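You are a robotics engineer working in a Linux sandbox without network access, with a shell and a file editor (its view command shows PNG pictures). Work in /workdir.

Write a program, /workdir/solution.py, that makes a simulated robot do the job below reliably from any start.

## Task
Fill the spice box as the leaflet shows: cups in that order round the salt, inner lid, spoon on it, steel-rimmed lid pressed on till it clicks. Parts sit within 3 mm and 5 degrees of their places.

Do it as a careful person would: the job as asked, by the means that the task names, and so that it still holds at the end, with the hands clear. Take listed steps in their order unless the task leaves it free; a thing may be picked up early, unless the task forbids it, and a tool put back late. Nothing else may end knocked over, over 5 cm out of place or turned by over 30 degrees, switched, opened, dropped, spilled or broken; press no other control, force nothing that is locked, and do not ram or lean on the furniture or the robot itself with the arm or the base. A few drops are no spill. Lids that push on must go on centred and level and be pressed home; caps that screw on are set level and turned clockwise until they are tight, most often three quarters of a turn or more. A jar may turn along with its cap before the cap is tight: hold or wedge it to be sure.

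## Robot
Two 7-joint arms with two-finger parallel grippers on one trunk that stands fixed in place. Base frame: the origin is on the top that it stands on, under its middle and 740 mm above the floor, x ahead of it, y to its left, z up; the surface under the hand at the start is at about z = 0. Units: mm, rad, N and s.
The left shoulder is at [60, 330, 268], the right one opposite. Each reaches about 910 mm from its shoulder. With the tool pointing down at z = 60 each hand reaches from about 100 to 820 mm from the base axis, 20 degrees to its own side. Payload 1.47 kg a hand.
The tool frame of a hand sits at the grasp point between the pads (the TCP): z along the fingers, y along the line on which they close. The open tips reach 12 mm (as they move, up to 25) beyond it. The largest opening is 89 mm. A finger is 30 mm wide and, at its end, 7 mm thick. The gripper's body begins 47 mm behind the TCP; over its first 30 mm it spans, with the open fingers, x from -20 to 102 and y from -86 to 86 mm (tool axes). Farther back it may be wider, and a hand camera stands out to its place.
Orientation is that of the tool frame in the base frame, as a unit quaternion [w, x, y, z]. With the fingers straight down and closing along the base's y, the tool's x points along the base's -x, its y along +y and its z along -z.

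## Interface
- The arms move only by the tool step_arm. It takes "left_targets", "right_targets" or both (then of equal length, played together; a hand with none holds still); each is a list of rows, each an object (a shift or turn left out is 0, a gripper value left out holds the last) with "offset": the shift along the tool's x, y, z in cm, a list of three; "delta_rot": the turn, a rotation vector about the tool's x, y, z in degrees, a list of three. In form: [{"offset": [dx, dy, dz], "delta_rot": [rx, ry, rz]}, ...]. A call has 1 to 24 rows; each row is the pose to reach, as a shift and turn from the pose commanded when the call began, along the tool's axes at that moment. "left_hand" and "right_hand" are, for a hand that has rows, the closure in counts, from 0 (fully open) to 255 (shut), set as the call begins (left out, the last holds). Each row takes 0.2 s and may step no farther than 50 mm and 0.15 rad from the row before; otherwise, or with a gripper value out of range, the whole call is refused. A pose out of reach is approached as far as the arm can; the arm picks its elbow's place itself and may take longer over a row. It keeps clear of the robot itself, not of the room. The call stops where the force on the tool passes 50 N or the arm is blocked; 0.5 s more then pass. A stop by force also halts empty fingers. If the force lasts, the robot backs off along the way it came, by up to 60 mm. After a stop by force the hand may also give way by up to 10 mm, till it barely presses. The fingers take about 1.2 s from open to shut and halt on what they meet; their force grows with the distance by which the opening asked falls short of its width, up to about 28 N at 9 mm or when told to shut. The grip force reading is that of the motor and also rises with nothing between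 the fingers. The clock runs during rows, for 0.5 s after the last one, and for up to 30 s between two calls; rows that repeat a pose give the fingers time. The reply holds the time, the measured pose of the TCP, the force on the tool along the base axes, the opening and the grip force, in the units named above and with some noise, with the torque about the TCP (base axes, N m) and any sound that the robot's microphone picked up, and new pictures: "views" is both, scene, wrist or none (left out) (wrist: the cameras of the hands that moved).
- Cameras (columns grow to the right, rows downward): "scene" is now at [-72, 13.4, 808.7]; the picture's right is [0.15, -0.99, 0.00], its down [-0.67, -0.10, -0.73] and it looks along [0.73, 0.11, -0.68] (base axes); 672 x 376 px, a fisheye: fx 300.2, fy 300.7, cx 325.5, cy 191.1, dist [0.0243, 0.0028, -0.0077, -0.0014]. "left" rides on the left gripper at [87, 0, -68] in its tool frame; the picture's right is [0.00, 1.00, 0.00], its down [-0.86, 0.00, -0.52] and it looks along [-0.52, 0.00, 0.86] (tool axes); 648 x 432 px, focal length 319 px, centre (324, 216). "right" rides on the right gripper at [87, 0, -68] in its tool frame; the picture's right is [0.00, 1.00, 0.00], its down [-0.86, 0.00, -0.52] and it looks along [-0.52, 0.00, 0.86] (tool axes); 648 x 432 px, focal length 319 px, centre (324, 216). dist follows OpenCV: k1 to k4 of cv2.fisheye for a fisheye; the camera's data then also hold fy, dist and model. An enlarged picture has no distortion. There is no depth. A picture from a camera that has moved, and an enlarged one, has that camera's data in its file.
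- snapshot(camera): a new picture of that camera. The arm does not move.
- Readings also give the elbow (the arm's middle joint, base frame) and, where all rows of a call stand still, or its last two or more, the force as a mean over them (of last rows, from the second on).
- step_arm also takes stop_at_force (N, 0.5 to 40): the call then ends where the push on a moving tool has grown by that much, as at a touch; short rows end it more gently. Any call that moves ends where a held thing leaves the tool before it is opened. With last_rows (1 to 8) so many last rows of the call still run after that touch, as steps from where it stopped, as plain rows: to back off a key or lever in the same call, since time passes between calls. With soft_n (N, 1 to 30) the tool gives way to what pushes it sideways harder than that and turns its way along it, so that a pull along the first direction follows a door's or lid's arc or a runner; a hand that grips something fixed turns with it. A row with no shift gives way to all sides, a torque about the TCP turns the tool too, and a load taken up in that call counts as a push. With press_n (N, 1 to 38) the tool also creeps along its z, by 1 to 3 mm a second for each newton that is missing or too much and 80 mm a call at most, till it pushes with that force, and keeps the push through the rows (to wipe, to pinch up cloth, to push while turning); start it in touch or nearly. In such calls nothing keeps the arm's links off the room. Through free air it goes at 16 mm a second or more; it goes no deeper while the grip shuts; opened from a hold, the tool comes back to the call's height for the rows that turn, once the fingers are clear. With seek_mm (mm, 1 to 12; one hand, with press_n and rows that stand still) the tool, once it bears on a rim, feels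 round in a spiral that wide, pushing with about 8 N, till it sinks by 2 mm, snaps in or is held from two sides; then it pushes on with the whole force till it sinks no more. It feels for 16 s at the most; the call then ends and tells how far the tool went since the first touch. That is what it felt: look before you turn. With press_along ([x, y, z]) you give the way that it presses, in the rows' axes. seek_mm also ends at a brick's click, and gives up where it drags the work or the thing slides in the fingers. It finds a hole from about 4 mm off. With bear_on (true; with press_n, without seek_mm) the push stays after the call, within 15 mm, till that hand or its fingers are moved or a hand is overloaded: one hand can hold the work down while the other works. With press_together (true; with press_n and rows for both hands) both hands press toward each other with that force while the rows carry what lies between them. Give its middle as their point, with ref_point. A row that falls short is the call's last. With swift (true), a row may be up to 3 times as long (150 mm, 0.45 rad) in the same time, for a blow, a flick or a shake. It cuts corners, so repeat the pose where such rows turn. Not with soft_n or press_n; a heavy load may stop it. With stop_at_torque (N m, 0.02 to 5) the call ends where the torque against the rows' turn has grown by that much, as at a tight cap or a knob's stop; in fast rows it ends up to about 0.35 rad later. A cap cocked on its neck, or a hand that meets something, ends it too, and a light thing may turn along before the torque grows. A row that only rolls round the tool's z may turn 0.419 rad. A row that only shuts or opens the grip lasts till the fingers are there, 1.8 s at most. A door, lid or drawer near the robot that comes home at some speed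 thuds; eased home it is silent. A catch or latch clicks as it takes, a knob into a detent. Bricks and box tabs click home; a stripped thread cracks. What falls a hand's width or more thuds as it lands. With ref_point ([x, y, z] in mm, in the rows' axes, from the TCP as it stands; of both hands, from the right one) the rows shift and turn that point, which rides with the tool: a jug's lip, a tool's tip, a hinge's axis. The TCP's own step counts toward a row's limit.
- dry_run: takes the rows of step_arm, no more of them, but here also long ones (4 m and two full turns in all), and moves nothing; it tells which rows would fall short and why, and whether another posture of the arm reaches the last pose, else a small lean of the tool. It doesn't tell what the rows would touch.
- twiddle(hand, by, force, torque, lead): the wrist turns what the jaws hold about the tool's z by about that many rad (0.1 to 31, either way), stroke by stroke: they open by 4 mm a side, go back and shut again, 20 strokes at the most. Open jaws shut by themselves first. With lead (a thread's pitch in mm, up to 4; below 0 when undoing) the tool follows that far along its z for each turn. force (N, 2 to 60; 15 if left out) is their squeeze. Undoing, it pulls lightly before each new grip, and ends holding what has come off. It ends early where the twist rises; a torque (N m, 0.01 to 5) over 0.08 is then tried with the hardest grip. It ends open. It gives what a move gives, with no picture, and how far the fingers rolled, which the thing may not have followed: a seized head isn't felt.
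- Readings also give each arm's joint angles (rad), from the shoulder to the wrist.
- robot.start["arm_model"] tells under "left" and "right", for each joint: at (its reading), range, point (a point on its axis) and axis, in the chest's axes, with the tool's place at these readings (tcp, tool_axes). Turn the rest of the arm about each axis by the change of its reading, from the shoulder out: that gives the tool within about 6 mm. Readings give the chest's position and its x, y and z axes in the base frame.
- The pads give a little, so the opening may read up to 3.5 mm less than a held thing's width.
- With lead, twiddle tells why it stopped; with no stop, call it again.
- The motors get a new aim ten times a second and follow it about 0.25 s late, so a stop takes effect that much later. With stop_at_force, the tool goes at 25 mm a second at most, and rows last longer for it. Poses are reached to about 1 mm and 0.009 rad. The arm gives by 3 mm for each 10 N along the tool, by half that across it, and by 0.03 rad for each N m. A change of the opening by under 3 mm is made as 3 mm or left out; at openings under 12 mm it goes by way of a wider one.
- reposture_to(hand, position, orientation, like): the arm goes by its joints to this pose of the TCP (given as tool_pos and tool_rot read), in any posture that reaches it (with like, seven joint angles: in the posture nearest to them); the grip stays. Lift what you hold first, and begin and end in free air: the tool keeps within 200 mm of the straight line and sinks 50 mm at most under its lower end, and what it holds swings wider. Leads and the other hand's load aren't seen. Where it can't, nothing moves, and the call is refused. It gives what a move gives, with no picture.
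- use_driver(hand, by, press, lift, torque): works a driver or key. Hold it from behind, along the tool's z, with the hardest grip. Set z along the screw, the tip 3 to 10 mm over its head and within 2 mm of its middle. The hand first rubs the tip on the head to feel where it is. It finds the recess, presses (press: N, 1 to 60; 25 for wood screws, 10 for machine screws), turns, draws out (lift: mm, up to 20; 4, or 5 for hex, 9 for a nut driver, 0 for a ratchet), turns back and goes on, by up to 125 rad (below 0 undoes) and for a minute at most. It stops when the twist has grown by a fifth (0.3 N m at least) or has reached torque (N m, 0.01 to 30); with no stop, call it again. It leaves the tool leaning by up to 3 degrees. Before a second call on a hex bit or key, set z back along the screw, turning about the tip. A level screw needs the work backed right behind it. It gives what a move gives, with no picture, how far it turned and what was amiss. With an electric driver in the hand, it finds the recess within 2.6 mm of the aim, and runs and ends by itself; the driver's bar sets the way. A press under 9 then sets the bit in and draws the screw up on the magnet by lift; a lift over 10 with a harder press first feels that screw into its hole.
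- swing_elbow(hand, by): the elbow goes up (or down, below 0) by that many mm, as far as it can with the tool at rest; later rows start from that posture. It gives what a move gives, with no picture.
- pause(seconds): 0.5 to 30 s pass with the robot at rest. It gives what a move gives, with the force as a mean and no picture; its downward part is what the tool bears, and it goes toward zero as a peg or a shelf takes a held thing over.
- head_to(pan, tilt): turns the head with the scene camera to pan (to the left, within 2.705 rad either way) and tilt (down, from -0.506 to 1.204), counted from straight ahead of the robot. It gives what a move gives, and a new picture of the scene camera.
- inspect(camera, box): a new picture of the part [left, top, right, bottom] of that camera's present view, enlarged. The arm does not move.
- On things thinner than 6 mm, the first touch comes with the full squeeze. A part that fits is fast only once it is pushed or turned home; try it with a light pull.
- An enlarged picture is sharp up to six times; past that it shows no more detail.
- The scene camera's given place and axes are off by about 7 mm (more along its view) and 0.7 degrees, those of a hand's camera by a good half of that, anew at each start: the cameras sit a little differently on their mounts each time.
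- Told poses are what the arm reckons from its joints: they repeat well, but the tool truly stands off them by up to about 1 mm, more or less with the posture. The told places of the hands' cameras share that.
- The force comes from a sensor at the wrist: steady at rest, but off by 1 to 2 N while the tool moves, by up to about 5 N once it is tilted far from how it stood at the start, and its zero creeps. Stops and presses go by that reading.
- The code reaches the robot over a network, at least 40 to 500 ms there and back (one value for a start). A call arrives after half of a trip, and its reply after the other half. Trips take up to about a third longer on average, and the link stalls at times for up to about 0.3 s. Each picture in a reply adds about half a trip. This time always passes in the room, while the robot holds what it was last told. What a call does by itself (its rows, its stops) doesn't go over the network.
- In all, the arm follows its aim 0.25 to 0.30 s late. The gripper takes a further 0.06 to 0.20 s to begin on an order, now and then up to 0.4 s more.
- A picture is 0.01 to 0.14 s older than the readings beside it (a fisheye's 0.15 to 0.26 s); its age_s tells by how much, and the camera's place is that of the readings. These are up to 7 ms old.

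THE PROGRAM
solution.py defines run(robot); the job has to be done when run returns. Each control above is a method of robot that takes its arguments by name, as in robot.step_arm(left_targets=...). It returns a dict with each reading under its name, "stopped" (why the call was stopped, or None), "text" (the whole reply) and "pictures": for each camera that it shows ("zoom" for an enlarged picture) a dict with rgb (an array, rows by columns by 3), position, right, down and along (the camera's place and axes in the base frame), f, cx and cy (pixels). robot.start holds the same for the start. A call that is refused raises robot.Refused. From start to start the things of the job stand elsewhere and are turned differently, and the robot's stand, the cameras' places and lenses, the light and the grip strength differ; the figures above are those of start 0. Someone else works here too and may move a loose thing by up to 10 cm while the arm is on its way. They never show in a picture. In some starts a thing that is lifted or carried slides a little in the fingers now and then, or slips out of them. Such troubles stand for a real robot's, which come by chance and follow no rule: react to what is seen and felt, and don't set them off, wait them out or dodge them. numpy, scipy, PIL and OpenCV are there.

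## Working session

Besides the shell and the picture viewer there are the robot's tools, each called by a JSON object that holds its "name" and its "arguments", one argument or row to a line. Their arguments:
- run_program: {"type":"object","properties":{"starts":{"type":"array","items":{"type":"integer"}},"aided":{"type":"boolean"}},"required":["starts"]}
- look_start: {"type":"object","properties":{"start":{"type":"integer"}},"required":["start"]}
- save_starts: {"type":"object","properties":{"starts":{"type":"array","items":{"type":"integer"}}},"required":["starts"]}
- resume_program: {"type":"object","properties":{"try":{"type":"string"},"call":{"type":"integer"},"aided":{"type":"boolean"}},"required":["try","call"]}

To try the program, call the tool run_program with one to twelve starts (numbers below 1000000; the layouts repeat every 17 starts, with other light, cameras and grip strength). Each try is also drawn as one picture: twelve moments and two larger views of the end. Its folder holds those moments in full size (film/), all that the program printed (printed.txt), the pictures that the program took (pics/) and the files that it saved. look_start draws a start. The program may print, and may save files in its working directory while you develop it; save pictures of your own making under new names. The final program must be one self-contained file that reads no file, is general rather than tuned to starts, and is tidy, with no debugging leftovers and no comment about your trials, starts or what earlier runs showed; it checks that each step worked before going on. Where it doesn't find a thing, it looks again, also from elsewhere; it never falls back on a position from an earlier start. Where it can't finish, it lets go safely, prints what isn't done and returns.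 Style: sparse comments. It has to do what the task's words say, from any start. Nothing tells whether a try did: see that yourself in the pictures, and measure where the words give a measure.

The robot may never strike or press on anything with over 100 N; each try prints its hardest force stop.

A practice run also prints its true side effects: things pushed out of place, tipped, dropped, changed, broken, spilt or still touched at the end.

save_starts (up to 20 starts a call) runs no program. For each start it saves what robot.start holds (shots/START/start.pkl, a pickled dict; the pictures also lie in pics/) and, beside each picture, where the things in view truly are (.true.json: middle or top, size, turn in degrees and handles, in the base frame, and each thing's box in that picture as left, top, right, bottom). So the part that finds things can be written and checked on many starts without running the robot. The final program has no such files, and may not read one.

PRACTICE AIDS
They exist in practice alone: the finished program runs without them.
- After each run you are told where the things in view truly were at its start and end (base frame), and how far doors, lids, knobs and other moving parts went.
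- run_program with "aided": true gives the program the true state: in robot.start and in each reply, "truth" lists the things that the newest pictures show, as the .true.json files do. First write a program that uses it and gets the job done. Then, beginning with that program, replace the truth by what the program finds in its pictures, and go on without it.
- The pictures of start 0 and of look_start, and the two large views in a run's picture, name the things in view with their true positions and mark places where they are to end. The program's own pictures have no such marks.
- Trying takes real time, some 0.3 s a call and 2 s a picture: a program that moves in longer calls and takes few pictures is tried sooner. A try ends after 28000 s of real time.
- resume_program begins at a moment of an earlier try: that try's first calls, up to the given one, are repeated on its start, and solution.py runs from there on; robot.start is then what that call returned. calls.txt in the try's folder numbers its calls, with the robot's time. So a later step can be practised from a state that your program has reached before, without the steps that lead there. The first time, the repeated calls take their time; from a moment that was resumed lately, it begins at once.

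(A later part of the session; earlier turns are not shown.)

```bash
cd /workdir && sed -n 1,290p src/i_job.py
```

```text
# ---------------------------------------------------------------- the job

def mismatch(cup, colour):
    """How unlike each spice a cup's filling looks."""
    looks = np.array([look for _, look in SPICES.values()])
    return (((colour - looks) / [0.05, 0.05, 0.3, 0.25]) ** 2).sum(1) + 50 * (cup.big != (np.arange(9) == 0))


class Job:
    def __init__(self, robot):
        self.robot = robot
        self.hands = [Hand(robot, 'left'), Hand(robot, 'right')]
        self.room = Room([hand.kin.shoulder for hand in self.hands])
        self.cups, self.others = [], [InnerLid(), Spoon(), OuterLid()]
        self.placed = []
        self.busy = list(self.hands)
        self.holding = None
        self.clicked = False

    # ------------------------------------------------------------ getting about

    def rise(self, hand, height):
        if hand.pose[2, 3] < height - 10:
            hand.follow([shifted(hand.pose, (height - hand.pose[2, 3]) * UP)])

    def swing(self, hand, pose, posture):
        """One move by the joints, if its way is clear."""
        _, _, tcp, rot = hand.kin.forward(np.linspace(hand.q, posture, 25))
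        gaps = self.room.gap(apply(frame(tcp, rot), tool_outline(hand.width)))
        if gaps.min() < min(25, gaps[0] - 2, gaps[-1] - 2):
            print('   swing not clear', gaps.round(0))  #DBG
            return False
        try:
            hand.jump(pose, posture)
        except self.robot.Refused as refusal:
            print('   refused', hand.name, pose[:3, 3].round(0), posture.round(1), str(refusal)[:60])  #DBG
            return False
        return np.linalg.norm(hand.pose - pose) < 6

    def travel(self, hand, pose, posture=None):
        """Brings an empty hand to a pose in free air, with the other arm out of the way."""
        if posture is None:
            (posture,), (ok,) = hand.kin.postures(pose[None])
            if not ok:
                return False
        for other in [other for other in self.busy if other is not hand]:
            self.park(other)
        self.busy = [hand]
        self.rise(hand, HOVER)
        if self.swing(hand, pose, posture):
            return True
        self.rise(hand, HIGH)
        high = shifted(pose, (HIGH - pose[2, 3]) * UP)
        (upper,), (ok,) = hand.kin.solve(high[None], posture[None])
        for end in (None, hand.pose, pose):
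            if end is not None:
                angle = np.clip(bearing(end[:3, 3] - hand.kin.shoulder), -45, 45)
                via = frame((hand.kin.shoulder + 300 * heading(angle)) * [1, 1, 0] + HIGH * UP, tool_frame(angle))
                if not self.swing(hand, via, hand.kin.postures(via[None])[0][0]):
                    continue
            if self.swing(hand, pose, posture):
                return True
            if ok and pose[2, 3] < HIGH - 50 and self.swing(hand, high, upper):
                hand.follow([pose])
                return np.linalg.norm(hand.pose - pose) < 6
        return False

    def park(self, hand):
        side = np.sign(hand.kin.shoulder[1])
        self.busy = [hand]
        self.travel(hand, frame([250, side * 500, HIGH], tool_frame(side * 45)))
        self.busy = []

    def look_down(self, hand, eye, side, pitch=CAMERA_PITCH):
        rot = tool_frame(side, pitch)
        return hand.look() if self.travel(hand, frame(eye - rot @ CAMERA, rot)) else None

    def nearest_hand(self, point):
        return min(self.hands, key=lambda hand: flat(point - hand.kin.shoulder))

    # ------------------------------------------------------------ finding things

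    def overviews(self, stands):
        for hand, (x, y, side) in itertools.product(self.hands, stands):
            sense = np.sign(hand.kin.shoulder[1])
            view = self.look_down(hand, np.array([x, sense * y, 480]), sense * side)
            if view is not None:
                yield hand, view

    def note_cups(self, hand, view):
        for spot in Cup().spots(view):
            if any(flat(spot - view.onto(cup.pos, 25)) < 30 and cup.quality > 0.8 for cup in self.cups):
                continue
            close = hand.zoom(view, spot, 68)
            cup = Cup().search(close, spot, 42)
            print('   spot', spot.round(0), cup.pos.round(0), round(cup.tilt), cup.big, round(cup.quality, 2))  #DBG
            same = [other for other in self.cups if flat(other.pos - cup.pos) < 35]
            if cup.quality > max([cup.enough] + [other.quality for other in same]):
                colours = [cup.colour_in(close)] + [other.colour for other in same]
                cup.colour = next((colour for colour in colours if colour is not None), None)
                self.cups = [other for other in self.cups if other not in same] + [cup]

    def calibrate(self, hand):
        for offset in (0, 25):
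            middle = self.room.box[:3] * [1, 1, 0]
            ahead, views = bearing(middle - hand.kin.shoulder) + offset, []
            for side, pitch, out, height in ((-120, 5, 90, 265), (0, 0, 150, 215), (120, 5, 90, 265), (40, 25, 40, 330)):
                views.append(self.look_down(hand, middle + out * heading(ahead + side) + height * UP, ahead + side, pitch))
            quality, box = calibrate([view for view in views if view is not None], self.room.box)
            print('calibrate', hand.name, round(quality, 2), box.round(2), hand.mount.round(2))  #DBG
            if quality > 0.5:
                self.room.box = box
                return
            hand.mount[:] = 0
            view = self.look_down(hand, middle + 450 * UP, ahead, 20)
            quality, box = find_box(view, levels=LEVELS) if view else (0, None)
            if quality > 0.55:
                self.room.box = box
        raise Trouble('the box could not be measured')

    def survey(self):
        for hand in self.hands:
            self.rise(hand, HIGH)
        room, views, measured = self.room, [], False
        for stands in (((350, 220, -90), (350, 340, 90)), ((330, 80, -30), (300, 430, 0), (400, 200, 60)),
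                       ((280, 150, -130), (420, 420, -60), (280, 400, 130))):
            for hand, view in self.overviews(stands):
                views.append(view)
                self.note_cups(hand, view)
                if room.box is None:
                    quality, box = find_box(view, levels=(-8, 0, 8))
                    room.box = box if quality > 0.6 else None
            room.map_out(views)
            if room.box is None or room.leaflet is None:
                continue
            if not measured:
                for hand in self.hands[::-1]:
                    self.calibrate(hand)
                measured = True
            for part in self.others:
                found = [part.search(view, spot, 20) for view in views for spot in part.spots(view) if self.on_table(spot)]
                best = max(found, key=lambda f: f.quality, default=part)
                part.pose, part.quality = best.pose, best.quality
                print(part.name, best.quality, best.pose is not None and best.pos.round(0))  #DBG
            self.cups = sorted((cup for cup in self.cups if self.on_table(cup.pos)), key=lambda cup: -cup.quality)[:9]
            if len(self.cups) == 9 and all(part.quality > 0.65 for part in self.others):
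                break
        if not measured:
            raise Trouble('the box or the leaflet was not found')
        room.parts = self.cups + [part for part in self.others if part.quality > part.enough]

    def on_table(self, point):
        return flat(point - self.room.box[:3]) > BOX_RADIUS and self.room.leaflet_gap(point[None] * [1, 1, 0] + 25 * UP)[0] > 0

    def name_cups(self):
        known = [cup for cup in self.cups if cup.colour is not None]
        costs = np.array([mismatch(cup, cup.colour) for cup in known]).reshape(-1, 9)
        for row, column in zip(*linear_sum_assignment(costs)):
            known[row].name = list(SPICES)[column]
            print('  ', known[row].name, known[row].pos.round(0), round(known[row].tilt), np.sort(costs[row])[:2].round(0), costs[row, column].round(0))  #DBG

    def sighting(self, hand, view, part, spot, within):
        """The part as it shows near a spot; its quality is 0 if it does not."""
        if not view.shows(spot[None])[0]:
            return Part()
        close = view if isinstance(part, Lid) else hand.zoom(view, spot, part.radius + within + 10)
        floors, part.boxed = (0, BOARD), flat(spot - self.room.box[:3]) < BOX_RADIUS
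        if part.boxed:
            floors = self.room.box[2] + np.array([SEAT, TRAY, SEAT + CUP_HEIGHT] if isinstance(part, Cup)
                                                 else [SEAT + CUP_HEIGHT, BOX_HEIGHT])
        found = part.search(close, spot, within, floors)
        found.view = close
        print('   see', part.name, found.pos.round(1), round(found.tilt, 1), round(found.quality, 2))  #DBG
        if found.quality < part.enough:
            return Part()
        if isinstance(part, Cup):
            colour = found.colour_in(close)
            if colour is not None and part.name:
                costs = dict(zip(SPICES, mismatch(found, colour)))
                print('      colour', colour.round(2), round(costs[part.name]), np.sort(list(costs.values()))[:2].round(0))  #DBG
                found.quality = 1.0 * (costs[part.name] < min(costs.values()) + 2)
            elif any(np.linalg.norm(found.pos - other.pos) < 30 for other in self.cups if other is not part):
                return Part()
            elif colour is not None:
                found.colour = colour
        return found

    def recognise(self, hand, view, part, radius):
        """Takes over the best sighting of the part where it was or within some distance."""
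        best = self.sighting(hand, view, part, part.pos, 24)
        if best.quality < part.enough + 0.12:
            known = [view.onto(cup.pos, 25) for cup in self.cups if cup is not part and radius < 1000]
            for spot in sorted(part.spots(view), key=lambda spot: flat(spot - part.pos)):
                if best.quality < 0.85 and flat(spot - part.pos) < radius and all(flat(spot - at) > 15 for at in known):
                    best = max(best, self.sighting(hand, view, part, spot, 32), key=lambda found: found.quality)
        if best.quality:
            vars(part).update(vars(best))
        return best.quality > 0

    def locate(self, hand, part):
        """Finds a part again: from where the hand is, then from above, then anywhere."""
        if self.recognise(hand, hand.look(), part, 150):
            return
        hand = self.nearest_hand(part.pos)
        out = part.pos - hand.kin.shoulder
        for side in (0, 70, -70):
            eye = (hand.kin.shoulder + np.clip(flat(out) + 70, 300, 560) * heading(bearing(out))) * [1, 1, 0] + 400 * UP
            view = self.look_down(hand, eye, bearing(out) + side, 20)
            if view and self.recognise(hand, view, part, 350):
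                return
        for hand, view in self.overviews(((350, 220, -90), (350, 340, 90))):
            if self.recognise(hand, view, part, 2000):
                return
        raise Trouble(f'the {part.name or "cup"} was not found again')

    def confirm(self, hand, part):
        """Looks whether a part that was just let go sits in its place, and else where it is."""
        view = hand.look()
        if isinstance(part, Spoon):
            self.see_box(view)
        part.pose, part.boxed = self.home(part), True
        found = part.fitted([hand.zoom(view, part.pos, part.radius + 15) if not isinstance(part, Lid) else view], SEATED)
        print('   confirm', (found.pos - part.pos).round(1), round(found.tilt, 1), round(found.quality, 2))  #DBG
        if found.quality < 0.85 * part.enough or not self.is_home(found):
            self.locate(hand, part)

    def see_box(self, view):
        filled = [SPICES[part.name][0] for part in self.placed if isinstance(part, Cup)]
        quality, box = fit_box(view, self.room.box, filled)
        if quality < 0.45:
            quality, box = find_box(view, filled, self.room.box)
        print('   box', round(quality, 2), box is not None and box.round(2))  #DBG
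        if quality >= 0.45:
            self.room.box = box
            for part in self.placed:
                part.pose = self.home(part)
        return quality >= 0.45

    # ------------------------------------------------------------ where things go

    def home(self, part):
        box = self.room.box
        level = SEAT + CUP_HEIGHT
        if isinstance(part, Cup):
            return frame(wells(box)[SPICES[part.name][0]] + (level - CUP_HEIGHT / 2 - TRAY) * UP)
        if isinstance(part, Spoon):
            angle = box[3] + 45 * SPOON_WELL
            return frame(box[:3] + SPOON_OFFSET * heading(angle) + (level + LID_SHEET) * UP, turn((angle + 90) * UP))
        return frame(box[:3] + (level if isinstance(part, InnerLid) else LID_SEAT) * UP)

    def is_home(self, part):
        if part.name is None or isinstance(part, OuterLid) and not self.clicked:
            return False
        off = np.linalg.inv(self.home(part)) @ part.pose
        askew = isinstance(part, Spoon) and abs(bearing(off[:3, 0])) > 3.5
        return flat(off[:3, 3]) < part.slack and abs(off[2, 3]) < 4.5 and part.tilt < 6 and not askew

    def gap_below(self, part, setting):
        """How far above its seat a part has to be let go for the fingertips to stay clear of what is there."""
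        if isinstance(part, Lid):
            return 0.0
        if isinstance(part, Spoon):
            floor = SEAT + CUP_HEIGHT + LID_SHEET
        else:
            well = SPICES[part.name][0]
            crowded = well < 8 and any(SPICES[cup.name][0] in ((well + 1) % 8, (well - 1) % 8) for cup in self.placed)
            floor = SEAT + CUP_HEIGHT if crowded else TRAY
        return max(0.0, self.room.box[2] + floor + 0.5 - apply(setting, tool_outline(part.width))[:, 2].min())

    def settings_at_home(self, part, grip):
        place = self.home(part)
        tool, out = place @ grip, bearing(place[:3, 3] - self.room.box[:3])
        if isinstance(part, Spoon):
            sides = [(0, side_of(tool))]
        elif isinstance(part, Cup) and not part.big:
            sides = [(way / 120 + abs(off) / 30, out + way + off) for way in (0, 180) for off in (0, -12, 12)]
        else:
            sides = [(0, side) for side in range(0, 360, 30)]
        for cost, side in sides:
            setting = turned(tool, place[:3, 3], side - side_of(tool))
            gap = self.gap_below(part, setting)
            if gap < CUP_HOLD + 5.5 and between(setting[:3, 2], -UP) < 26:
                yield cost + max(gap - CUP_HOLD, 0) / 3, place, setting

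    def settings_aside(self, part, grip, spots, tilts):
        """Ways to leave a part on a bare spot, tilted so that the hand leans less."""
        outline, along = tool_outline(part.width + 20), grip[:3, 2]
        for (rank, spot), tilt in itertools.product(enumerate(spots), tilts):
```

```bash
cd /workdir && sed -n 290,530p src/i_job.py
```

```text
        for (rank, spot), tilt in itertools.product(enumerate(spots), tilts):
            if abs(between(along, -UP) - tilt) > 62 or tilt and between(along, -UP) < 30:
                continue
            rot = turn(tilt * unit(np.cross(along + 0.01 * grip[:3, 0], -UP)))
            place = frame(spot - (part.outline() @ rot[2]).min() * UP, rot)
            lift = max(BOARD + 3.5 - apply(place @ grip, outline)[:, 2].min(), 0)
            if lift > part.drop:
                continue
            settings = turned(shifted(place, lift * UP) @ grip, spot, np.arange(0, 360, 45))
            gaps = np.minimum(*(self.room.gap(apply(poses, outline), part, BOARD) for poses in (settings, backed(settings, 50))))
            outward = bearing(spot - self.nearest_hand(spot).kin.shoulder)
            for setting in settings[gaps > 9]:
                place = setting @ np.linalg.inv(grip)
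                askew = abs(wrap(bearing(place[:3, 2]) - outward)) / 60 * (tilt > 60)
                yield rank / 3 + (tilt - tilts[0]) / 12 + askew + lift / 3, place, setting

    def plans(self, part):
        """Moves to the part's place, and moves that right it on a bare spot or at least bring it there; best first."""
        options, spots = list(holds(self.room, self.hands, part)), self.room.free_spots(part)
        goals = [(False, extra, count, partial(self.settings_aside, part, spots=spots, tilts=tilts))
                 for extra, count, tilts in part.asides()]
        if part.name and not part.lying:
            goals.append((True, 0, 40, partial(self.settings_at_home, part)))
        found = [(move.cost + extra, final, move) for final, extra, count, settings in goals
                 for hand, some in options for move in moves(self.room, hand, some, count, part, settings)]
        return [(final, move) for _, final, move in sorted(found, key=lambda plan: plan[0])]

    # ------------------------------------------------------------ moving things

    def approach(self, part):
        """Brings a hand over the part, with a move that the arm can carry through."""
        failed = []
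        for final, move in self.plans(part):
            hand = move.hand
            alike = [abs(move.posture - other.posture) for other in failed if other.hand is hand]
            if len(failed) > 11 or any(a.max() < 0.1 for a in alike) or sum(a[:6].max() < 0.3 for a in alike) > 1:
                continue
            print(' plan', part.name, final, hand.name, round(move.cost, 1), 'side', round(float(side_of(move.grasp))), 'lean', round(between(move.grasp[:3, 2], -UP)), move.posture.round(1))  #DBG
            if self.travel(hand, move.hover, move.posture):
                if hand.reaches([backed(move.grasp, 40), move.grasp, *move.path, move.setting]):
                    return final, move
                print('   out of reach', self.robot.dry_run(**hand.rows([backed(move.grasp, 40), move.grasp, *move.path, move.setting]))['text'][:300])  #DBG
            failed.append(move)
        raise Trouble(f'no way to take the {part.name or "cup"}')

    def take(self, part, move, planned):
        """Looks once more from close by, shuts the fingers on the part and gives the grip in the part's frame."""
        hand = move.hand
        hand.follow([backed(self.follow_up(move.grasp, planned, part), 45)], opening=part.width + 36)
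        view = hand.look()
        close = view if isinstance(part, Lid) else hand.zoom(view, part.pos, part.radius + 15)
        spread = UPRIGHT if part.tilt < 2 and not isinstance(part, Spoon) else FREE
        guesses = [part] + part.lookalikes(part.view) * (spread is FREE)
        found = max((guess.fitted([part.view, close], spread) for guess in guesses), key=lambda guess: guess.quality)
        print('   near', found.pos.round(1), round(found.tilt, 1), round(found.quality, 2))  #DBG
        if found.quality < 0.8 * part.enough:
            raise Trouble(f'the {part.name or "cup"} is not where it was')
        part.pose = found.pose
        grasp = self.follow_up(move.grasp, planned, part)
        hand.follow([backed(grasp, 32)], opening=part.width + 20)
        hand.follow([grasp], step=5, stop_at_force=4)
        arrived = np.linalg.norm(hand.pose[:3, 3] - grasp[:3, 3]) < 5
        if arrived:
            hand.grip(0)
        print('   grip', hand.width, (np.linalg.inv(grasp) @ hand.pose)[:3, 3].round(1))  #DBG
        grip = np.linalg.inv(part.pose) @ hand.pose
        if not -4 - 5 * part.lying < hand.width - part.span(grip) < 3:
            part.missed += (grasp,)
            raise Trouble(f'the fingers missed the {part.name or "cup"}' if arrived else 'the fingers met something')
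        self.holding = hand, part
        return grip

    @staticmethod
    def follow_up(grasp, planned, part):
        """A grasp moved along with the part, whose turn about its own axis doesn't count if it is round."""
        rot = part.pose[:3, :3] @ planned[:3, :3].T
        if not isinstance(part, Spoon):
            rot = turn(between(planned[:3, 2], part.pose[:3, 2]) * unit(np.cross(planned[:3, 2], part.pose[:3, 2])))
        return frame(part.pos, rot) @ shifted(grasp, -planned[:3, 3])

    def carry(self, hand, part, grip, poses, **options):
        """Moves a held part and checks that it is still there."""
        stopped = hand.follow(poses, **options)
        part.pose = hand.pose @ np.linalg.inv(grip)
        if hand.width < part.span(grip) * 0.7 or 'held thing' in (stopped or ''):
            self.holding = None
            part.pose = shifted(part.pose, (25 - part.pos[2]) * UP)
            raise Trouble(f'the {part.name or "cup"} slipped out of the fingers')

    def see_grip(self, hand, view, part):
        """How the part sits in the fingers now."""
        found = part.in_hand(view, hand.pose[:3, :3])
        change = np.linalg.inv(hand.pose) @ found.pose - np.linalg.inv(hand.pose) @ part.pose  #DBG
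        print('   in hand', change[:3, 3].round(1), round(between(found.pose[:3, 2], part.pose[:3, 2]), 1), round(found.quality, 2))  #DBG
        if found.quality > 0.8 * part.enough:
            part.pose = found.pose
        if not isinstance(part, Lid):
            view.hide(apply(part.pose, part.outline()))
        return np.linalg.inv(part.pose) @ hand.pose

    def line_up(self, part, move):
        """Finds the tool pose that brings the part home, from pictures taken right above the place."""
        hand = move.hand
        for _ in range(3):
            view = hand.look()
            grip = self.see_grip(hand, view, part)
            self.see_box(view)
            place = self.home(part)
            setting = place @ grip
            if not isinstance(part, Spoon):
                setting = turned(setting, place[:3, 3], wrap(side_of(move.setting) - side_of(setting)))
            above = over(setting, place, part)
            if flat(above[:3, 3] - hand.pose[:3, 3]) < 12:
                return grip, setting, above
            self.carry(hand, part, grip, [above])
        raise Trouble('the box does not stay where it is')

    def put_in(self, part, move):
        """Lowers a part into its place; where it meets an edge, it is tried again a little to either side."""
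        hand = move.hand
        for nudge in (0, 2.2, -2.2, 0):
            grip, setting, above = self.line_up(part, move)
            aside = nudge * heading(side_of(setting))
            setting, above = shifted(setting, aside), shifted(above, aside)
            gap = self.gap_below(part, setting)
            entry = shifted(setting, (gap + part.entry) * UP)
            self.carry(hand, part, grip, [above, entry])
            self.carry(hand, part, grip, [entry])
            self.carry(hand, part, grip, [shifted(setting, (gap or -3) * UP)], step=2.5, stop_at_force=3)
            short = hand.pose[2, 3] - setting[2, 3] - gap
            print('   down', round(short, 1), round(gap, 1), bool(hand.reply['stopped']), (hand.pose - setting)[:2, 3].round(1), hand.reply[hand.name + '_wrist_force'])  #DBG
            if short < (2.5 if gap else 4):
                return
            self.carry(hand, part, grip, [above])
        raise Trouble(f'the {part.name} does not go into its place')

    def put_aside(self, part, move, grip):
        self.carry(move.hand, part, grip, [shifted(move.setting, 22 * UP)])
        self.carry(move.hand, part, grip, [move.hand.pose])
        self.carry(move.hand, part, grip, [shifted(move.setting, -4 * UP)], step=2.5, stop_at_force=3)
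        print('   aside', (move.hand.pose - move.setting)[:3, 3].round(1))  #DBG

    def press_home(self, hand):
        for force in (15, 25, 36):
            if not hand.clicked:
                hand.read(self.robot.step_arm(**hand.rows([hand.pose] * 8), press_n=force))
                print('   press', force, hand.pose[:3, 3].round(1), hand.reply[hand.name + '_wrist_force'], hand.clicked)  #DBG
        self.clicked = hand.clicked

    def let_go(self, hand, width):
        hand.grip(width + 12)
        self.holding = None
        hand.follow([backed(hand.pose, 40)])
        hand.follow([backed(hand.pose, max(HOVER + 15 - hand.pose[2, 3], 0) / max(-hand.pose[2, 2], 0.6))], opening=89)

    def shift(self, part):
        """One attempt to bring a part to its place, or to a spot from which that is easier."""
        for _ in range(5):
            final, move = self.approach(part)
            planned = part.pose
            self.locate(move.hand, part)
            if self.is_home(part):
                return
            change = np.linalg.inv(move.grasp) @ self.follow_up(move.grasp, planned, part)
            still = np.linalg.norm(move.hand.pose - move.hover) < 6
            if still and np.linalg.norm(change[:3, 3]) < 16 and np.linalg.norm(turn_of(change[:3, :3])) < 8:
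                break
        else:
            raise Trouble(f'the {part.name or "cup"} could not be lined up')
        hand = move.hand
        grip = self.take(part, move, planned)
        self.carry(hand, part, grip, [backed(hand.pose, 20)], step=10)
        self.carry(hand, part, grip, move.path, step=35)
        if final:
            hand.clicked = False
            self.put_in(part, move)
            if isinstance(part, OuterLid):
                self.press_home(hand)
            self.let_go(hand, part.width)
            self.confirm(hand, part)
        else:
            part.detours += 1
            self.put_aside(part, move, grip)
            self.let_go(hand, part.width)
            self.locate(hand, part)

    def recover(self):
        """Sets down what is still held and lifts the hands."""
        if self.holding:
            hand, part = self.holding
            hand.follow([shifted(hand.pose, (25 - hand.pose[2, 3]) * UP)], step=5, stop_at_force=3)
            self.let_go(hand, part.width)
        for hand in self.busy:
            if hand.width < 85 or hand.pose[2, 3] < HOVER - 10:
                self.let_go(hand, max(hand.width - 6, 0))

    def work_on(self, part, done):
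        lost = False
        for _ in range(7):
            try:
                if lost:
                    self.locate(self.busy[0], part)
                if not done():
                    self.shift(part)
                if done():
                    return
                lost = False
            except Trouble as trouble:
                print('Trying again:', trouble)
                self.recover()
                lost = True
        raise Trouble(f'the {part.name or "cup"} could not be placed')

    def fill(self):
        self.survey()
        self.name_cups()
        for cup in self.cups:
            self.work_on(cup, lambda: cup.colour is not None)
        self.name_cups()
        parts = {part.name: part for part in self.room.parts}
        for name in self.steps():
            if name not in parts:
                raise Trouble(f'the {name} was not found')
            self.work_on(parts[name], lambda: self.is_home(parts[name]))
            self.placed.append(parts[name])
            print('DONE', name, self.busy[0].reply['t'], (parts[name].pos - self.home(parts[name])[:3, 3]).round(1))  #DBG

    def steps(self):
        return list(SPICES) + [part.name for part in self.others]


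def run(robot):
    job = Job(robot)
    try:
        job.fill()
    except (Trouble, robot.Refused) as trouble:
        print(f'Stopped, because {trouble}. Not done:', ', '.join(job.steps()[len(job.placed):]))
    job.recover()
    for hand in list(job.busy):
        job.park(hand)
```

```bash
cd /workdir && cat src/b_arm.py src/c_view.py | head -300; cat dbg/rec.py dbg/inject.py
```

```text
# ---------------------------------------------------------------- arms

def tip_reach(opening):
    return np.interp(opening, [0, 19, 32, 44, 54, 63, 76, 89], [24.8, 25.4, 25.0, 23.8, 22.4, 20.7, 17.2, 12.4])


class Kinematics:
    def __init__(self, model, chest, chest_axes):
        rot = np.array(chest_axes).T
        self.points = np.array(model['point']) @ rot.T + chest
        self.axes = unit(np.array(model['axis']) @ rot.T)
        self.tcp = rot @ model['tcp'] + chest
        self.rot = rot @ np.array(model['tool_axes']).T
        self.at = np.array(model['at'])
        self.low, self.high = np.array(model['range']).T
        self.shoulder = self.points[0]
        self.skew = np.cross(np.eye(3)[None], self.axes[:, None])

    def forward(self, q):
        """Joint places, joint axes and tool poses for a batch of postures."""
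        rot, shift = np.tile(np.eye(3), (len(q), 1, 1)), np.zeros((len(q), 3))
        points, axes = [], []
        for i, k in enumerate(self.skew):
            points.append(rot @ self.points[i] + shift)
            axes.append(rot @ self.axes[i])
            a = (q[:, i] - self.at[i])[:, None, None]
            rot = rot @ (np.eye(3) + np.sin(a) * k + (1 - np.cos(a)) * (k @ k))
            shift = points[-1] - rot @ self.points[i]
        return np.stack(points, 1), np.stack(axes, 1), rot @ self.tcp + shift, rot @ self.rot

    def solve(self, poses, q, rounds=30):
        """Postures near q that reach the poses, and which of them do."""
        pos, rot = poses[:, :3, 3], poses[:, :3, :3]
        low, high = self.low + 0.06, self.high - 0.06
        for _ in range(rounds):
            points, axes, tcp, now = self.forward(q)
            spin = Rotation.from_matrix(rot @ now.transpose(0, 2, 1)).as_rotvec()
            error = np.concatenate([(pos - tcp) / 300, spin], 1)
            size = np.linalg.norm(error, axis=1)
            if size.max() < 0.002:
                break
            jac = np.concatenate([np.cross(axes, tcp[:, None] - points) / 300, axes], 2)
            room = np.minimum(q - low, high - q)
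            weighted = jac * np.clip(room / 0.4, 0.03, 1)[..., None]
            gram = jac.transpose(0, 2, 1) @ weighted + 5e-4 * np.eye(6)
            error /= np.maximum(1, size / 0.5)[:, None]
            q = np.clip(q + (weighted @ np.linalg.solve(gram, error[..., None]))[..., 0], low, high)
        return q, size < 0.004

    def postures(self, poses, flipped=False):
        """Elbow-up postures for a batch of poses; the flipped wrist works close to the arm's own foot."""
        pos, rot = poses[:, :3, 3], poses[:, :3, :3]
        sense = np.sign(self.axes[0, 2])
        wrist = pos - 240 * rot[:, :, 2] - self.shoulder
        q = np.tile([0, -0.3, 0, 2.7, 2.7, -0.8, 0] if flipped else [0, -0.2, 0, 2.1, 0, 1.1, 0], (len(pos), 1))
        q[:, 0] = sense * np.radians(bearing(wrist))
        roll = sense * np.radians(bearing(wrist) - bearing(rot[:, :, 0]))
        q[:, 4] *= np.where(roll < 0, -1, 1)
        q[:, 6] = np.clip(roll - q[:, 4], -2.8, 2.8)
        return self.solve(poses, q)

    def strain(self, q):
        """A cost for joints near their ends and for a hand near the arm's own column."""
        room = np.minimum(q - self.low, self.high - q)
        points, _, tcp, rot = self.forward(q)
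        balls = np.array([[0, 52, 8, 8], [0, -52, 8, 8], [0, 62, -40, 20], [0, -62, -40, 20], [82, 0, -70, 10],
                          [0, 0, -110, 42], [0, 0, -170, 42], [0, 0, -240, 30]])
        gap = (flat(apply(frame(tcp, rot), balls[:, :3]) - points[:, :1]) - balls[:, 3]).min(1) - KEEP_OFF
        return ((np.clip(1 - room / 0.5, 0, 1) ** 2).sum(1) + np.clip(-q[:, 1] - 0.8, 0, 2) + 0.15 * abs(q[:, 4])
                + 2 * np.clip(1 - gap / 18, 0, 3) ** 2)

    def arcs(self, starts, ends, long_way):
        """Paths that swing round the shoulder; the tool turns the short or the long way round."""
        t = np.linspace(0, 1, 11)[1:, None]
        a, b = starts[:, :3, 3] - self.shoulder, ends[:, :3, 3] - self.shoulder
        radius, angle = flat(a) + t * (flat(b) - flat(a)), bearing(a) + t * (bearing(b) - bearing(a))
        pos = self.shoulder + radius[..., None] * heading(angle) + (a + t[..., None] * (b - a)) * UP
        spin = wrap(side_of(ends) - side_of(starts))
        spin -= 360 * np.sign(spin) * long_way
        rest = turn_of(turn(-spin[:, None] * UP) @ ends[:, :3, :3] @ starts[:, :3, :3].transpose(0, 2, 1))
        rot = [turn(k * spin[:, None] * UP) @ turn(k * rest) @ starts[:, :3, :3] for k in t]
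        return frame(pos, np.array(rot)).swapaxes(0, 1)


# ---------------------------------------------------------------- pictures

def circle(centre, radius, count):
    """A curve: points and tangents, side by side."""
    angles = np.arange(count) * 360 / count
    return np.hstack([centre + radius * heading(angles), heading(angles + 90)])


def segment(a, b, count):
    return np.hstack([np.linspace(a, b, count + 2)[1:-1], np.tile(unit(b - a), (count, 1))])


def sample(image, uv, order=1):
    if image.ndim == 3:
        return np.stack([sample(image[..., c], uv, order) for c in range(image.shape[2])], -1)
    return map_coordinates(image, [uv[..., 1], uv[..., 0]], order=order, mode='constant')


def edge_field(image, blur):
    """Direction of the local edges as a doubled angle, of length near 1 wherever there is an edge."""
    image = cv2.GaussianBlur(np.sqrt(image + 4), (0, 0), blur)
    gy, gx = np.gradient(image, axis=(0, 1))
    parts = np.dstack([(gx * gx - gy * gy).sum(2), (2 * gx * gy).sum(2), (gx * gx + gy * gy).sum(2)])
    parts = cv2.GaussianBlur(parts, (0, 0), blur)
    return parts[..., :2] / (parts[..., 2:] + 0.03 / blur ** 2)


class View:
    """A hand camera's picture; `mount` is the hand's running estimate of its camera's mounting error."""

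    def __init__(self, picture, mount, solids=()):
        self.rgb = picture['rgb'].astype(np.float32)
        self.smooth = cv2.GaussianBlur(self.rgb, (0, 0), 0.7)
        self.size = np.array(self.rgb.shape[1::-1])
        self.f = picture['f']
        self.middle = np.array([picture['cx'], picture['cy']]) - 0.5
        self.told = np.array(picture['position'], float)
        self.told_axes = np.column_stack([picture[k] for k in ('right', 'down', 'along')])
        self.mount = mount
        self.clear = np.zeros(self.rgb.shape[:2], np.uint8)
        self.clear[2:-2, 2:-2] = 1
        for solid in solids:
            self.hide(solid)

    @property
    def eye(self):
        return self.told + self.told_axes @ self.mount[:3]

    @property
    def axes(self):
        return self.told_axes @ turn(self.mount[3:])

    def project(self, points):
        d = (points - self.eye) @ self.axes
        return self.middle + self.f * d[..., :2] / np.maximum(d[..., 2:], 1)

    def ray(self, uv):
        uv = (np.asarray(uv) - self.middle) / self.f
        return np.concatenate([uv, np.ones_like(uv[..., :1])], -1) @ self.axes.T

    def onto(self, points, z):
        """Where the lines of sight through the points meet the level z."""
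        d = points - self.eye
        return self.eye + d * (z - self.eye[2]) / d[..., 2:]

    def scale(self, point):
        return self.f / ((point - self.eye) @ self.axes[:, 2])

    def hide(self, solid):
        solid = solid[(solid - self.eye) @ self.axes[:, 2] > 15]
        if len(solid) > 2:
            cv2.fillConvexPoly(self.clear, cv2.convexHull(self.project(solid).astype(np.int32)), 0)

    def shows(self, points):
        return sample(self.clear, self.project(points), 0) > 0

    def across(self, curve):
        """A curve's pixels and the unit normals there (outward for a circle that faces the camera)."""
        uv = self.project(curve[:, :3])
        along = unit(self.project(curve[:, :3] + 0.1 * curve[:, 3:]) - uv)
        return uv, along[:, ::-1] * [-1, 1]


class Plan:
    """A view redrawn as a map at the level z, rows along y and columns along x."""

    def __init__(self, view, z, middle, half, cell, blur=1.0):
        self.view, self.z, self.cell = view, z, cell
        self.origin = np.asarray(middle)[:2] - half
        size = (2 * np.broadcast_to(half, 2) / cell).astype(int) + 1
        self.grid = self.place(np.stack(np.meshgrid(*map(np.arange, size)), -1))
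        uv = view.project(self.grid).astype(np.float32)
        shrink = abs(view.scale(np.r_[middle[:2], z])) * cell
        image = cv2.GaussianBlur(view.rgb, (0, 0), min(0.4 * shrink, 6)) if shrink > 1.5 else view.rgb
        self.rgb = cv2.remap(image, uv, None, cv2.INTER_LINEAR, borderMode=cv2.BORDER_REPLICATE)
        self.clear = cv2.remap(view.clear, uv, None, cv2.INTER_NEAREST).astype(np.float32)
        self.field = edge_field(self.rgb, blur) * self.clear[..., None]

    @property
    def pale(self):
        return self.rgb.min(2) > 0.78 * self.rgb.max(2)

    def place(self, index):
        xy = self.origin + np.asarray(index) * self.cell
        return np.concatenate([xy, np.full_like(xy[..., :1], self.z, float)], -1)

    def match(self, curve, anchor, least=0.7):
        """How well the curve follows edges when its anchor is moved to each cell."""
        at = self.view.onto(curve[:, :3], self.z)[:, :2]
        along = unit(self.view.onto(curve[:, :3] + 0.1 * curve[:, 3:], self.z)[:, :2] - at)
        index = np.rint((at - anchor[:2]) / self.cell).astype(int)
        reach = min(abs(index).max(), 400)
        index = np.clip(index, -reach, reach) + reach
        kernel = np.zeros((2 * reach + 1, 2 * reach + 1, 3), np.float32)
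        weights = np.c_[along[:, 1] ** 2 - along[:, 0] ** 2, -2 * along.prod(1), np.ones(len(at))]
        np.add.at(kernel, (index[:, 1], index[:, 0]), weights / len(at))
        c, s, seen = (cv2.filter2D(layer, -1, kernel[..., k], borderType=cv2.BORDER_CONSTANT)
                      for k, layer in enumerate((self.field[..., 0], self.field[..., 1], self.clear)))
        return (c + s) / np.maximum(seen, least)

    def mean(self, layer, radius):
        n = int(radius / self.cell)
        disc = (np.hypot(*np.mgrid[-n:n + 1, -n:n + 1]) <= n + 0.3).astype(np.float32)
        seen = cv2.filter2D(self.clear, -1, disc, borderType=cv2.BORDER_CONSTANT)
        total = cv2.filter2D((layer * self.clear).astype(np.float32), -1, disc, borderType=cv2.BORDER_CONSTANT)
        return total / np.maximum(seen, 0.5 * disc.sum())

    def best(self, score):
        row, column = np.unravel_index(score.argmax(), score.shape)
        return score[row, column], self.grid[row, column]

    def peaks(self, score, least, apart):
        top = (score >= maximum_filter(score, int(2 * apart / self.cell) + 1)) & (score > least)
        return sorted(zip(score[top], self.grid[top]), key=lambda peak: -peak[0])


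def find_edges(view, curve, kind, reach):
    """Searches `reach` mm to both sides of a curve.

    kind 0: any step; -1 or 1: darker or brighter outward; between 0 and 1: a pale line of that half width."""
    uv, normal = view.across(curve)
    scale = view.scale(curve[:, :3])
    width = np.maximum(reach * scale, 1.6)
    steps = np.linspace(-1, 1, 33)
    offsets = width[:, None] * steps

    def slope(shift):
        at = uv[:, None] + (offsets + shift)[..., None] * normal[:, None]
        gap = np.maximum(0.6, width / 20)[:, None, None] * normal[:, None]
        return np.sqrt(sample(view.smooth, at + gap) + 4) - np.sqrt(sample(view.smooth, at - gap) + 4)

    line = (kind > 0) & (kind < 1)
    half = np.where(line, np.maximum(kind * scale, 0.9), 0)[:, None]
    outer = slope(half)
    response = np.where((kind == 0)[:, None], np.sqrt((outer ** 2).mean(2)), outer.mean(2) * kind[:, None])
    if line.any():
        response[line] = ((slope(-half) - outer) @ [0.2, 0.35, 0.45])[line]
    response = gaussian_filter1d(response, 0.8, axis=1)
    rows = np.arange(len(uv))
    peak = (response >= np.roll(response, 1, 1)) & (response >= np.roll(response, -1, 1))
    k = (peak * response / (abs(response) + 0.5) * (1 - 0.4 * steps ** 2)).argmax(1)
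    inside = (k > 0) & (k < len(steps) - 1)
    k = np.clip(k, 1, len(steps) - 2)
    a, b, c = (response[rows, k + i] for i in (-1, 0, 1))
    offset = (steps[k] + np.clip((a - c) / np.minimum(a - 2 * b + c, -1e-6) / 2, -1, 1) / 16) * width
    return uv + offset[:, None] * normal, normal / scale[:, None], inside & (b > 0.12)


def support(view, curve, kind, facing):
    """Which points of a curve lie on an edge, and which are in sight."""
    sight = facing & view.shows(curve[:, :3])
    uv, normal, good = find_edges(view, curve, kind, 1.3)
    gap = ((view.project(curve[:, :3]) - uv) * normal).sum(1)
    return sight & good & (abs(gap) < np.maximum(0.5, 0.7 * np.linalg.norm(normal, axis=1))), sight


def agreement(seen, part=slice(None), least=0.35):
    agree, sight = seen[0][part], seen[1][part]
    return agree.sum() / max(sight.sum(), least * len(sight))


def fit(views, model, start, spread, reaches):
    """Moves a model's parameters till its curves lie on the edges in the views.

    model(x, view) gives the curve, the kind of each edge and which points face the camera."""
    x = np.array(start, float)
    stiff = 1 / np.square(spread)
    for reach in reaches:
        found = []
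        for view in views:
            curve, kind, facing = model(x, view)
            uv, normal, good = find_edges(view, curve, kind, reach)
            found.append((view, uv, normal * (good & facing & view.shows(curve[:, :3]))[:, None]))

        def gaps(y):
            return np.concatenate([((view.project(model(y, view)[0][:, :3]) - uv) * normal).sum(1)
                                   for view, uv, normal in found])

        now = gaps(x)
        jac = np.array([gaps(x + 0.01 * e) - now for e in np.eye(len(x))]).T / 0.01
        step = np.zeros(len(x))
        for _ in range(6):
            weighted = jac.T / (max(0.15, reach / 6) ** 2 + (now + jac @ step) ** 2) / 4
            step = -np.linalg.solve(weighted @ jac + np.diag(stiff), weighted @ now + stiff * (x - start))
        x += step
    return x


# ---- development recorder
import sys, pickle, traceback
_LOG, _TRUTH = [], {}
class _Spy:
    def __init__(self, robot):
        self._r = robot
    def __getattr__(self, name):
        f = getattr(self._r, name)
        if name in ('start', 'Refused'):
            return f
        def call(**kw):
            r = f(**kw)
            if r.get('truth') is not None:
                tr = r['truth']
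                _TRUTH['now'] = {t['name']: t for t in (tr if isinstance(tr, list) else tr.get('things', []))}
            if r.get('stopped') and 'as much as was asked' not in r['stopped']:
                print('   STOP', r['stopped'][:200])
            for line in r['text'].split('\n'):
                if line.startswith('heard'):
                    print('   ', line)
            return r
        return call
_view = Hand.view
def _spy_view(self, picture):
    f, names, part = sys._getframe(1), [], None
    while f is not None and f.f_code.co_name != 'run':
        names.append(f.f_code.co_name)
        if part is None and isinstance(f.f_locals.get('part'), Part):
            part = f.f_locals['part']
        f = f.f_back
    pic = {k: v for k, v in picture.items() if k != 'rgb'}
    pic['png'] = cv2.imencode('.png', picture['rgb'], [cv2.IMWRITE_PNG_COMPRESSION, 1])[1]
    _LOG.append(dict(stack=names, pic=pic, hand=self.name, pose=self.pose, width=self.width, mount=self.mount.copy(), truth=_TRUTH.get('now'),
                     part=part and dict(kind=type(part).__name__, name=part.name, pose=part.pose, big=getattr(part, 'big', None)),
                     box=_TRUTH['job'].room.box, placed=[p.name for p in _TRUTH['job'].placed], t=self.reply['t']))
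    return _view(self, picture)
Hand.view = _spy_view
_init = Job.__init__
def _spy_init(self, robot):
    _TRUTH['job'] = self
    _init(self, robot)
Job.__init__ = _spy_init
_run = run
def run(robot):
    np.set_printoptions(suppress=True, linewidth=200)
    try:
        _run(_Spy(robot))
    except Exception:
        traceback.print_exc(file=sys.stdout)
    pickle.dump(_LOG, open('log.pkl', 'wb'))
    print(' ' * 3000)

# ---- development: let go in mid-carry
_carry, _work, _done = Job.carry, Job.work_on, set()
def _inj_carry(self, hand, part, grip, poses, **o):
    rng = np.random.default_rng(int(hand.reply['t'] * 10))
    if len(poses) == 11 and part.name and part.name not in _done:
        _done.add(part.name)
        if rng.random() < (P_CUP if isinstance(part, Cup) else P_OTHER):
            k = int(rng.integers(*K_RANGE))
            hand.follow(poses[:k], step=35)
            hand.follow(poses[k:k + 2], step=35, opening=part.width + 16)
            print('INJECT', part.name, k, hand.reply['t'])
            part.pose = hand.pose @ np.linalg.inv(grip)
            self.holding = None
            part.pose = shifted(part.pose, (25 - part.pos[2]) * UP)
            raise Trouble('injected slip')
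    return _carry(self, hand, part, grip, poses, **o)
def _inj_work(self, part, done):
    try:
        _work(self, part, done)
    except Trouble as t:
        print('FAILED', part.name, t)
        self.recover()
        raise
Job.carry, Job.work_on = _inj_carry, _inj_work
```

```bash
cd /workdir && cat dev.py viz.py lg.py ed.py pl.sh; echo ------; cat t33.py; echo -----; cat t34.py; echo ------; cat t38.py; echo -----; cat t25.py
```

```text
import glob,pickle,time,sys
for _f in sorted(glob.glob('/workdir/src/*.py')): exec(compile(open(_f).read(),_f,'exec'))
np.set_printoptions(precision=2,suppress=True,linewidth=170)
def datasets(sel=None):
    for f in sorted(glob.glob('/workdir/runs/0[01][09]_start*/data.pkl')):
        s=int(f.split('start')[1].split('/')[0])
        if sel is None or s in sel: yield s,pickle.load(open(f,'rb'))
def fs(pos,rot,opening=88.7):
    return [apply(frame(pos,rot),s) for s in finger_solids(opening)]
from dev import *
from util import load
def draw(view,part,im=None,S=1):
    im=np.ascontiguousarray((255*(view.rgb/255)**0.7).astype('u1')[...,::-1]) if im is None else im
    c,k,f=part.edges(part.pose,view); a,s=support(view,c,k,f)
    for uv,ok,si in zip(view.project(c[:,:3]),a,s):
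        if si: cv2.circle(im,(int(uv[0]*16),int(uv[1]*16)),24,(0,255,0) if ok else (0,0,255),-1,cv2.LINE_AA,4)
    cv2.putText(im,f'{part.quality:.2f} t{part.tilt:.0f} z{part.pos[2]:.0f}',(5,25),0,.8,(0,255,255),2)
    return im
def sheet(ims,cols=4,w=324,f='/tmp/o.png'):
    ims=[cv2.resize(i,(w,w*2//3),interpolation=cv2.INTER_AREA) for i in ims]
    while len(ims)%cols: ims.append(ims[0]*0)
    cv2.imwrite(f,np.vstack([np.hstack(ims[i:i+cols]) for i in range(0,len(ims),cols)]))
from viz import *
TN={'inner lid':'flat inner lid','spoon':'brass spice spoon','steel-rimmed lid':'deep window lid'}
def logs(pat):
    for f in sorted(glob.glob(f'/workdir/runs/{pat}/log.pkl')):
        yield f.split('/')[-2],pickle.load(open(f,'rb'))
def mkview(e):
    p=dict(e['pic']); p['rgb']=cv2.imdecode(p.pop('png'),1)
    return View(p,e['mount'],[apply(e['pose'],s) for s in finger_solids(e['width'])])
def mkpart(e):
    d=e['part']; p=Cup(d['big']) if d['kind']=='Cup' else globals()[d['kind']]()
    p.pose=d['pose']; p.name=d['name']; return p
def tr(e,name=None):
    name=name or e['part']['name']
    return (e['truth'] or {}).get(TN.get(name,f'{name} cup'))
def sub(f,a,b):
    f='/workdir/src/'+f; s=open(f).read(); assert s.count(a)==1,(f,a,s.count(a)); open(f,'w').write(s.replace(a,b))
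def cut(f,a,b,new):
    f='/workdir/src/'+f; s=open(f).read(); i=s.index(a); k=s.index(b,i) if b else len(s); open(f,'w').write(s[:i]+new+s[k:])
#!/bin/bash
# compact log of a run
awk '{k=$0; if(k==prev){next} prev=k; print}' runs/$1/printed.txt | cut -c1-150
------
from lg import *
import os
if not os.path.exists('spoons.pkl'):
  B=[]
  for r,L in list(logs('017_*'))+list(logs('018_*'))+list(logs('019_*')):
    seen=[]
    for e in L:
        if e['part'] and e['part']['name']=='spoon' and e['stack'][0]=='zoom' and tr(e):
            v=mkview(e); t=tr(e); c=np.array(t['centre'])
            if not v.shows(c[None])[0] or np.linalg.norm(v.project(c)-v.size/2)>30*v.scale(c) or any(np.linalg.norm(np.r_[v.eye,c]-s)<3 for s in seen): continue
            seen.append(np.r_[v.eye,c]); B.append((r,e,t))
  pickle.dump(B,open('spoons.pkl','wb'))
B=pickle.load(open('spoons.pkl','rb'))
def one(k):
    r,e,t=B[k]; v=mkview(e); c=np.array(t['centre']); box=e['box']
    floors=box[2]+np.array([38,50]) if flat(c-box[:3])<BOX_RADIUS else (0,BOARD)
    t0=time.time(); f=Spoon().search(v,c+[5,-4,0],24,floors); return f,time.time()-t0
if __name__=='__main__':
    from multiprocessing import Pool
    cv2.setNumThreads(1); ims=[]; G={}
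    with Pool(2) as P: R=P.map(one,range(len(B)))
    for (r,e,t),(f,dt) in zip(B,R):
        err=f.pos+5.5*f.pose[:3,2]-t['centre']; kind=e['stack'][1]+('_box' if t['centre'][2]>50 else '')+('_side' if t['tilt']>30 else '')
        G.setdefault(kind,[]).append(np.r_[err,wrap(bearing(f.pose[:3,0])-t['yaw']),f.tilt-t['tilt'],f.quality,dt])
        if len(G[kind])<5 or abs(f.tilt-t['tilt'])>15: ims.append(draw(mkview(e),f))
    for k,g in G.items(): print(k,len(g),'mean',np.mean(g,0),'sd',np.std(g,0),'minq',round(np.min(g,0)[5],2))
    sheet(ims[:24],6,320)
-----
from t33 import *
# joint fit of shape (SP) and per-view x,y,yaw with true z
sel=[(mkview(e),t) for r,e,t in B if np.linalg.norm(mkview(e).eye-t['centre'])<260]
print(len(sel))
P=[]
for v,t in sel:
    c=np.array(t['centre'])
    if t['tilt']>30:
        f=Spoon().search(v,c,20); f=f.at(shifted(f.pose,c-f.pos-5.5*f.pose[:3,2])).fitted([v],[2,2,.3,3,3,3])
    else:
        z={26:20,18:12}.get(c[2],53.0)
        f=Spoon().at(frame(np.r_[c[:2],z],turn(t['yaw']*UP))).fitted([v],[2,2,.01,.01,.01,2])
    P.append(f)
for it in range(4):
    S0=SP.copy(); J=[];Rr=[]
    for (v,t),f in zip(sel,P):
        curve,kind,facing=f.edges(f.pose,v); uv,n,good=find_edges(v,curve,kind,1.2 if it<2 else .8); n=n*(good&facing&v.shows(curve[:,:3]))[:,None]
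        g=lambda:((v.project(f.edges(f.pose,v)[0][:,:3])-uv)*n).sum(1)
        now=g(); cols=[]
        for k in range(len(SP)): SP[k]+=.01; cols.append((g()-now)/.01); SP[k]-=.01
        w=(3 if t['tilt']>30 else 1)/np.sqrt(.06+now**2); J.append(np.array(cols).T*w[:,None]); Rr.append(now*w)
    J=np.vstack(J+[np.eye(len(SP))*8]); SP+=np.linalg.lstsq(J,-np.r_[np.concatenate(Rr),np.zeros(len(SP))],rcond=None)[0]
    P=[f.fitted([v],[2,2,.3,3,3,3] if t['tilt']>30 else [2,2,.01,.01,.01,2],1.5) for (v,t),f in zip(sel,P)]
    print(SP,np.mean([f.quality for f in P]))
k=[i for i,(v,t) in enumerate(sel) if t['tilt']>30][:3]+[1,2,4,6,8]
ims=[]
for i in k:
    v=sel[i][0]; c=np.array(sel[i][1]['centre']); s=v.scale(c)*33
    ims.append(cv2.resize(cv2.getRectSubPix(draw(v,P[i]),(int(3*s),int(2*s)),tuple(map(float,v.project(c+12*P[i].pose[:3,0])))),(450,300)))
sheet(ims,4,450)
------
from lg import *
ims=[]
for a in sys.argv[1:]:
  run,name,t0,n=a.split(':')
  for r,L in logs(run):
    seen=[]
    for e in L:
        if e['part'] and (e['part']['name'] or '').startswith(name) and e['t']>float(t0) and e['stack'][0]=='zoom' and tr(e):
            v=mkview(e); t=tr(e); c=np.array(t['centre']); key=np.r_[v.eye/8,c]
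            if np.linalg.norm(v.project(c)-v.size/2)>30*v.scale(c) or any(np.linalg.norm(key-s)<5 for s in seen) or len(seen)>=int(n): continue
            seen.append(key); p=mkpart(e); p.pose=None; box=e['box']
            floors=box[2]+np.array([SEAT,TRAY,38] if isinstance(p,Cup) else [38,50]) if flat(c-box[:3])<BOX_RADIUS else (0,BOARD)
            f=p.search(v,c,24,floors)
            print(run[9:],e['t'],c,t['yaw'],t['tilt'],'d',round(np.linalg.norm(v.eye-c)),'fit',f.pos.round(0),round(f.tilt),round(f.quality,2))
            im=draw(v,f); k=v.scale(c)*45
            ims.append(cv2.getRectSubPix(im,(int(3*k),int(2*k)),tuple(map(float,v.project(c)))))
sheet(ims,5,390)
-----
from lg import *
import re
for r,L in logs(sys.argv[1]):
    txt=open(f'runs/{r}/printed.txt').read()
    for m in re.finditer(r'INJECT (.*) (\d+) ([\d.]+)\n',txt):
        n,t=m.group(1),float(m.group(3)); T=[(tr(e,n),e['box']) for e in L if e['t']>t+0.6 and tr(e,n)]
        rest=txt[m.end():]; d=re.search(r'(DONE|FAILED) '+n+r' (.*)',rest)
        tries=rest[:d.start()].count('Trying') if d else -1
        c=np.array(T[0][0]['centre']) if T else None
        print(r[9:],n[:9],'k',m.group(2),'rel box',T and (c[:2]-T[0][1][:2]).round(0),'r',T and round(flat(c-T[0][1][:3])),'z',T and c[2],'tilt',T and T[0][0]['tilt'],d and d.group(1),tries,d and (round(float(d.group(2).split()[0])-t) if d.group(1)=='DONE' else ''))
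```

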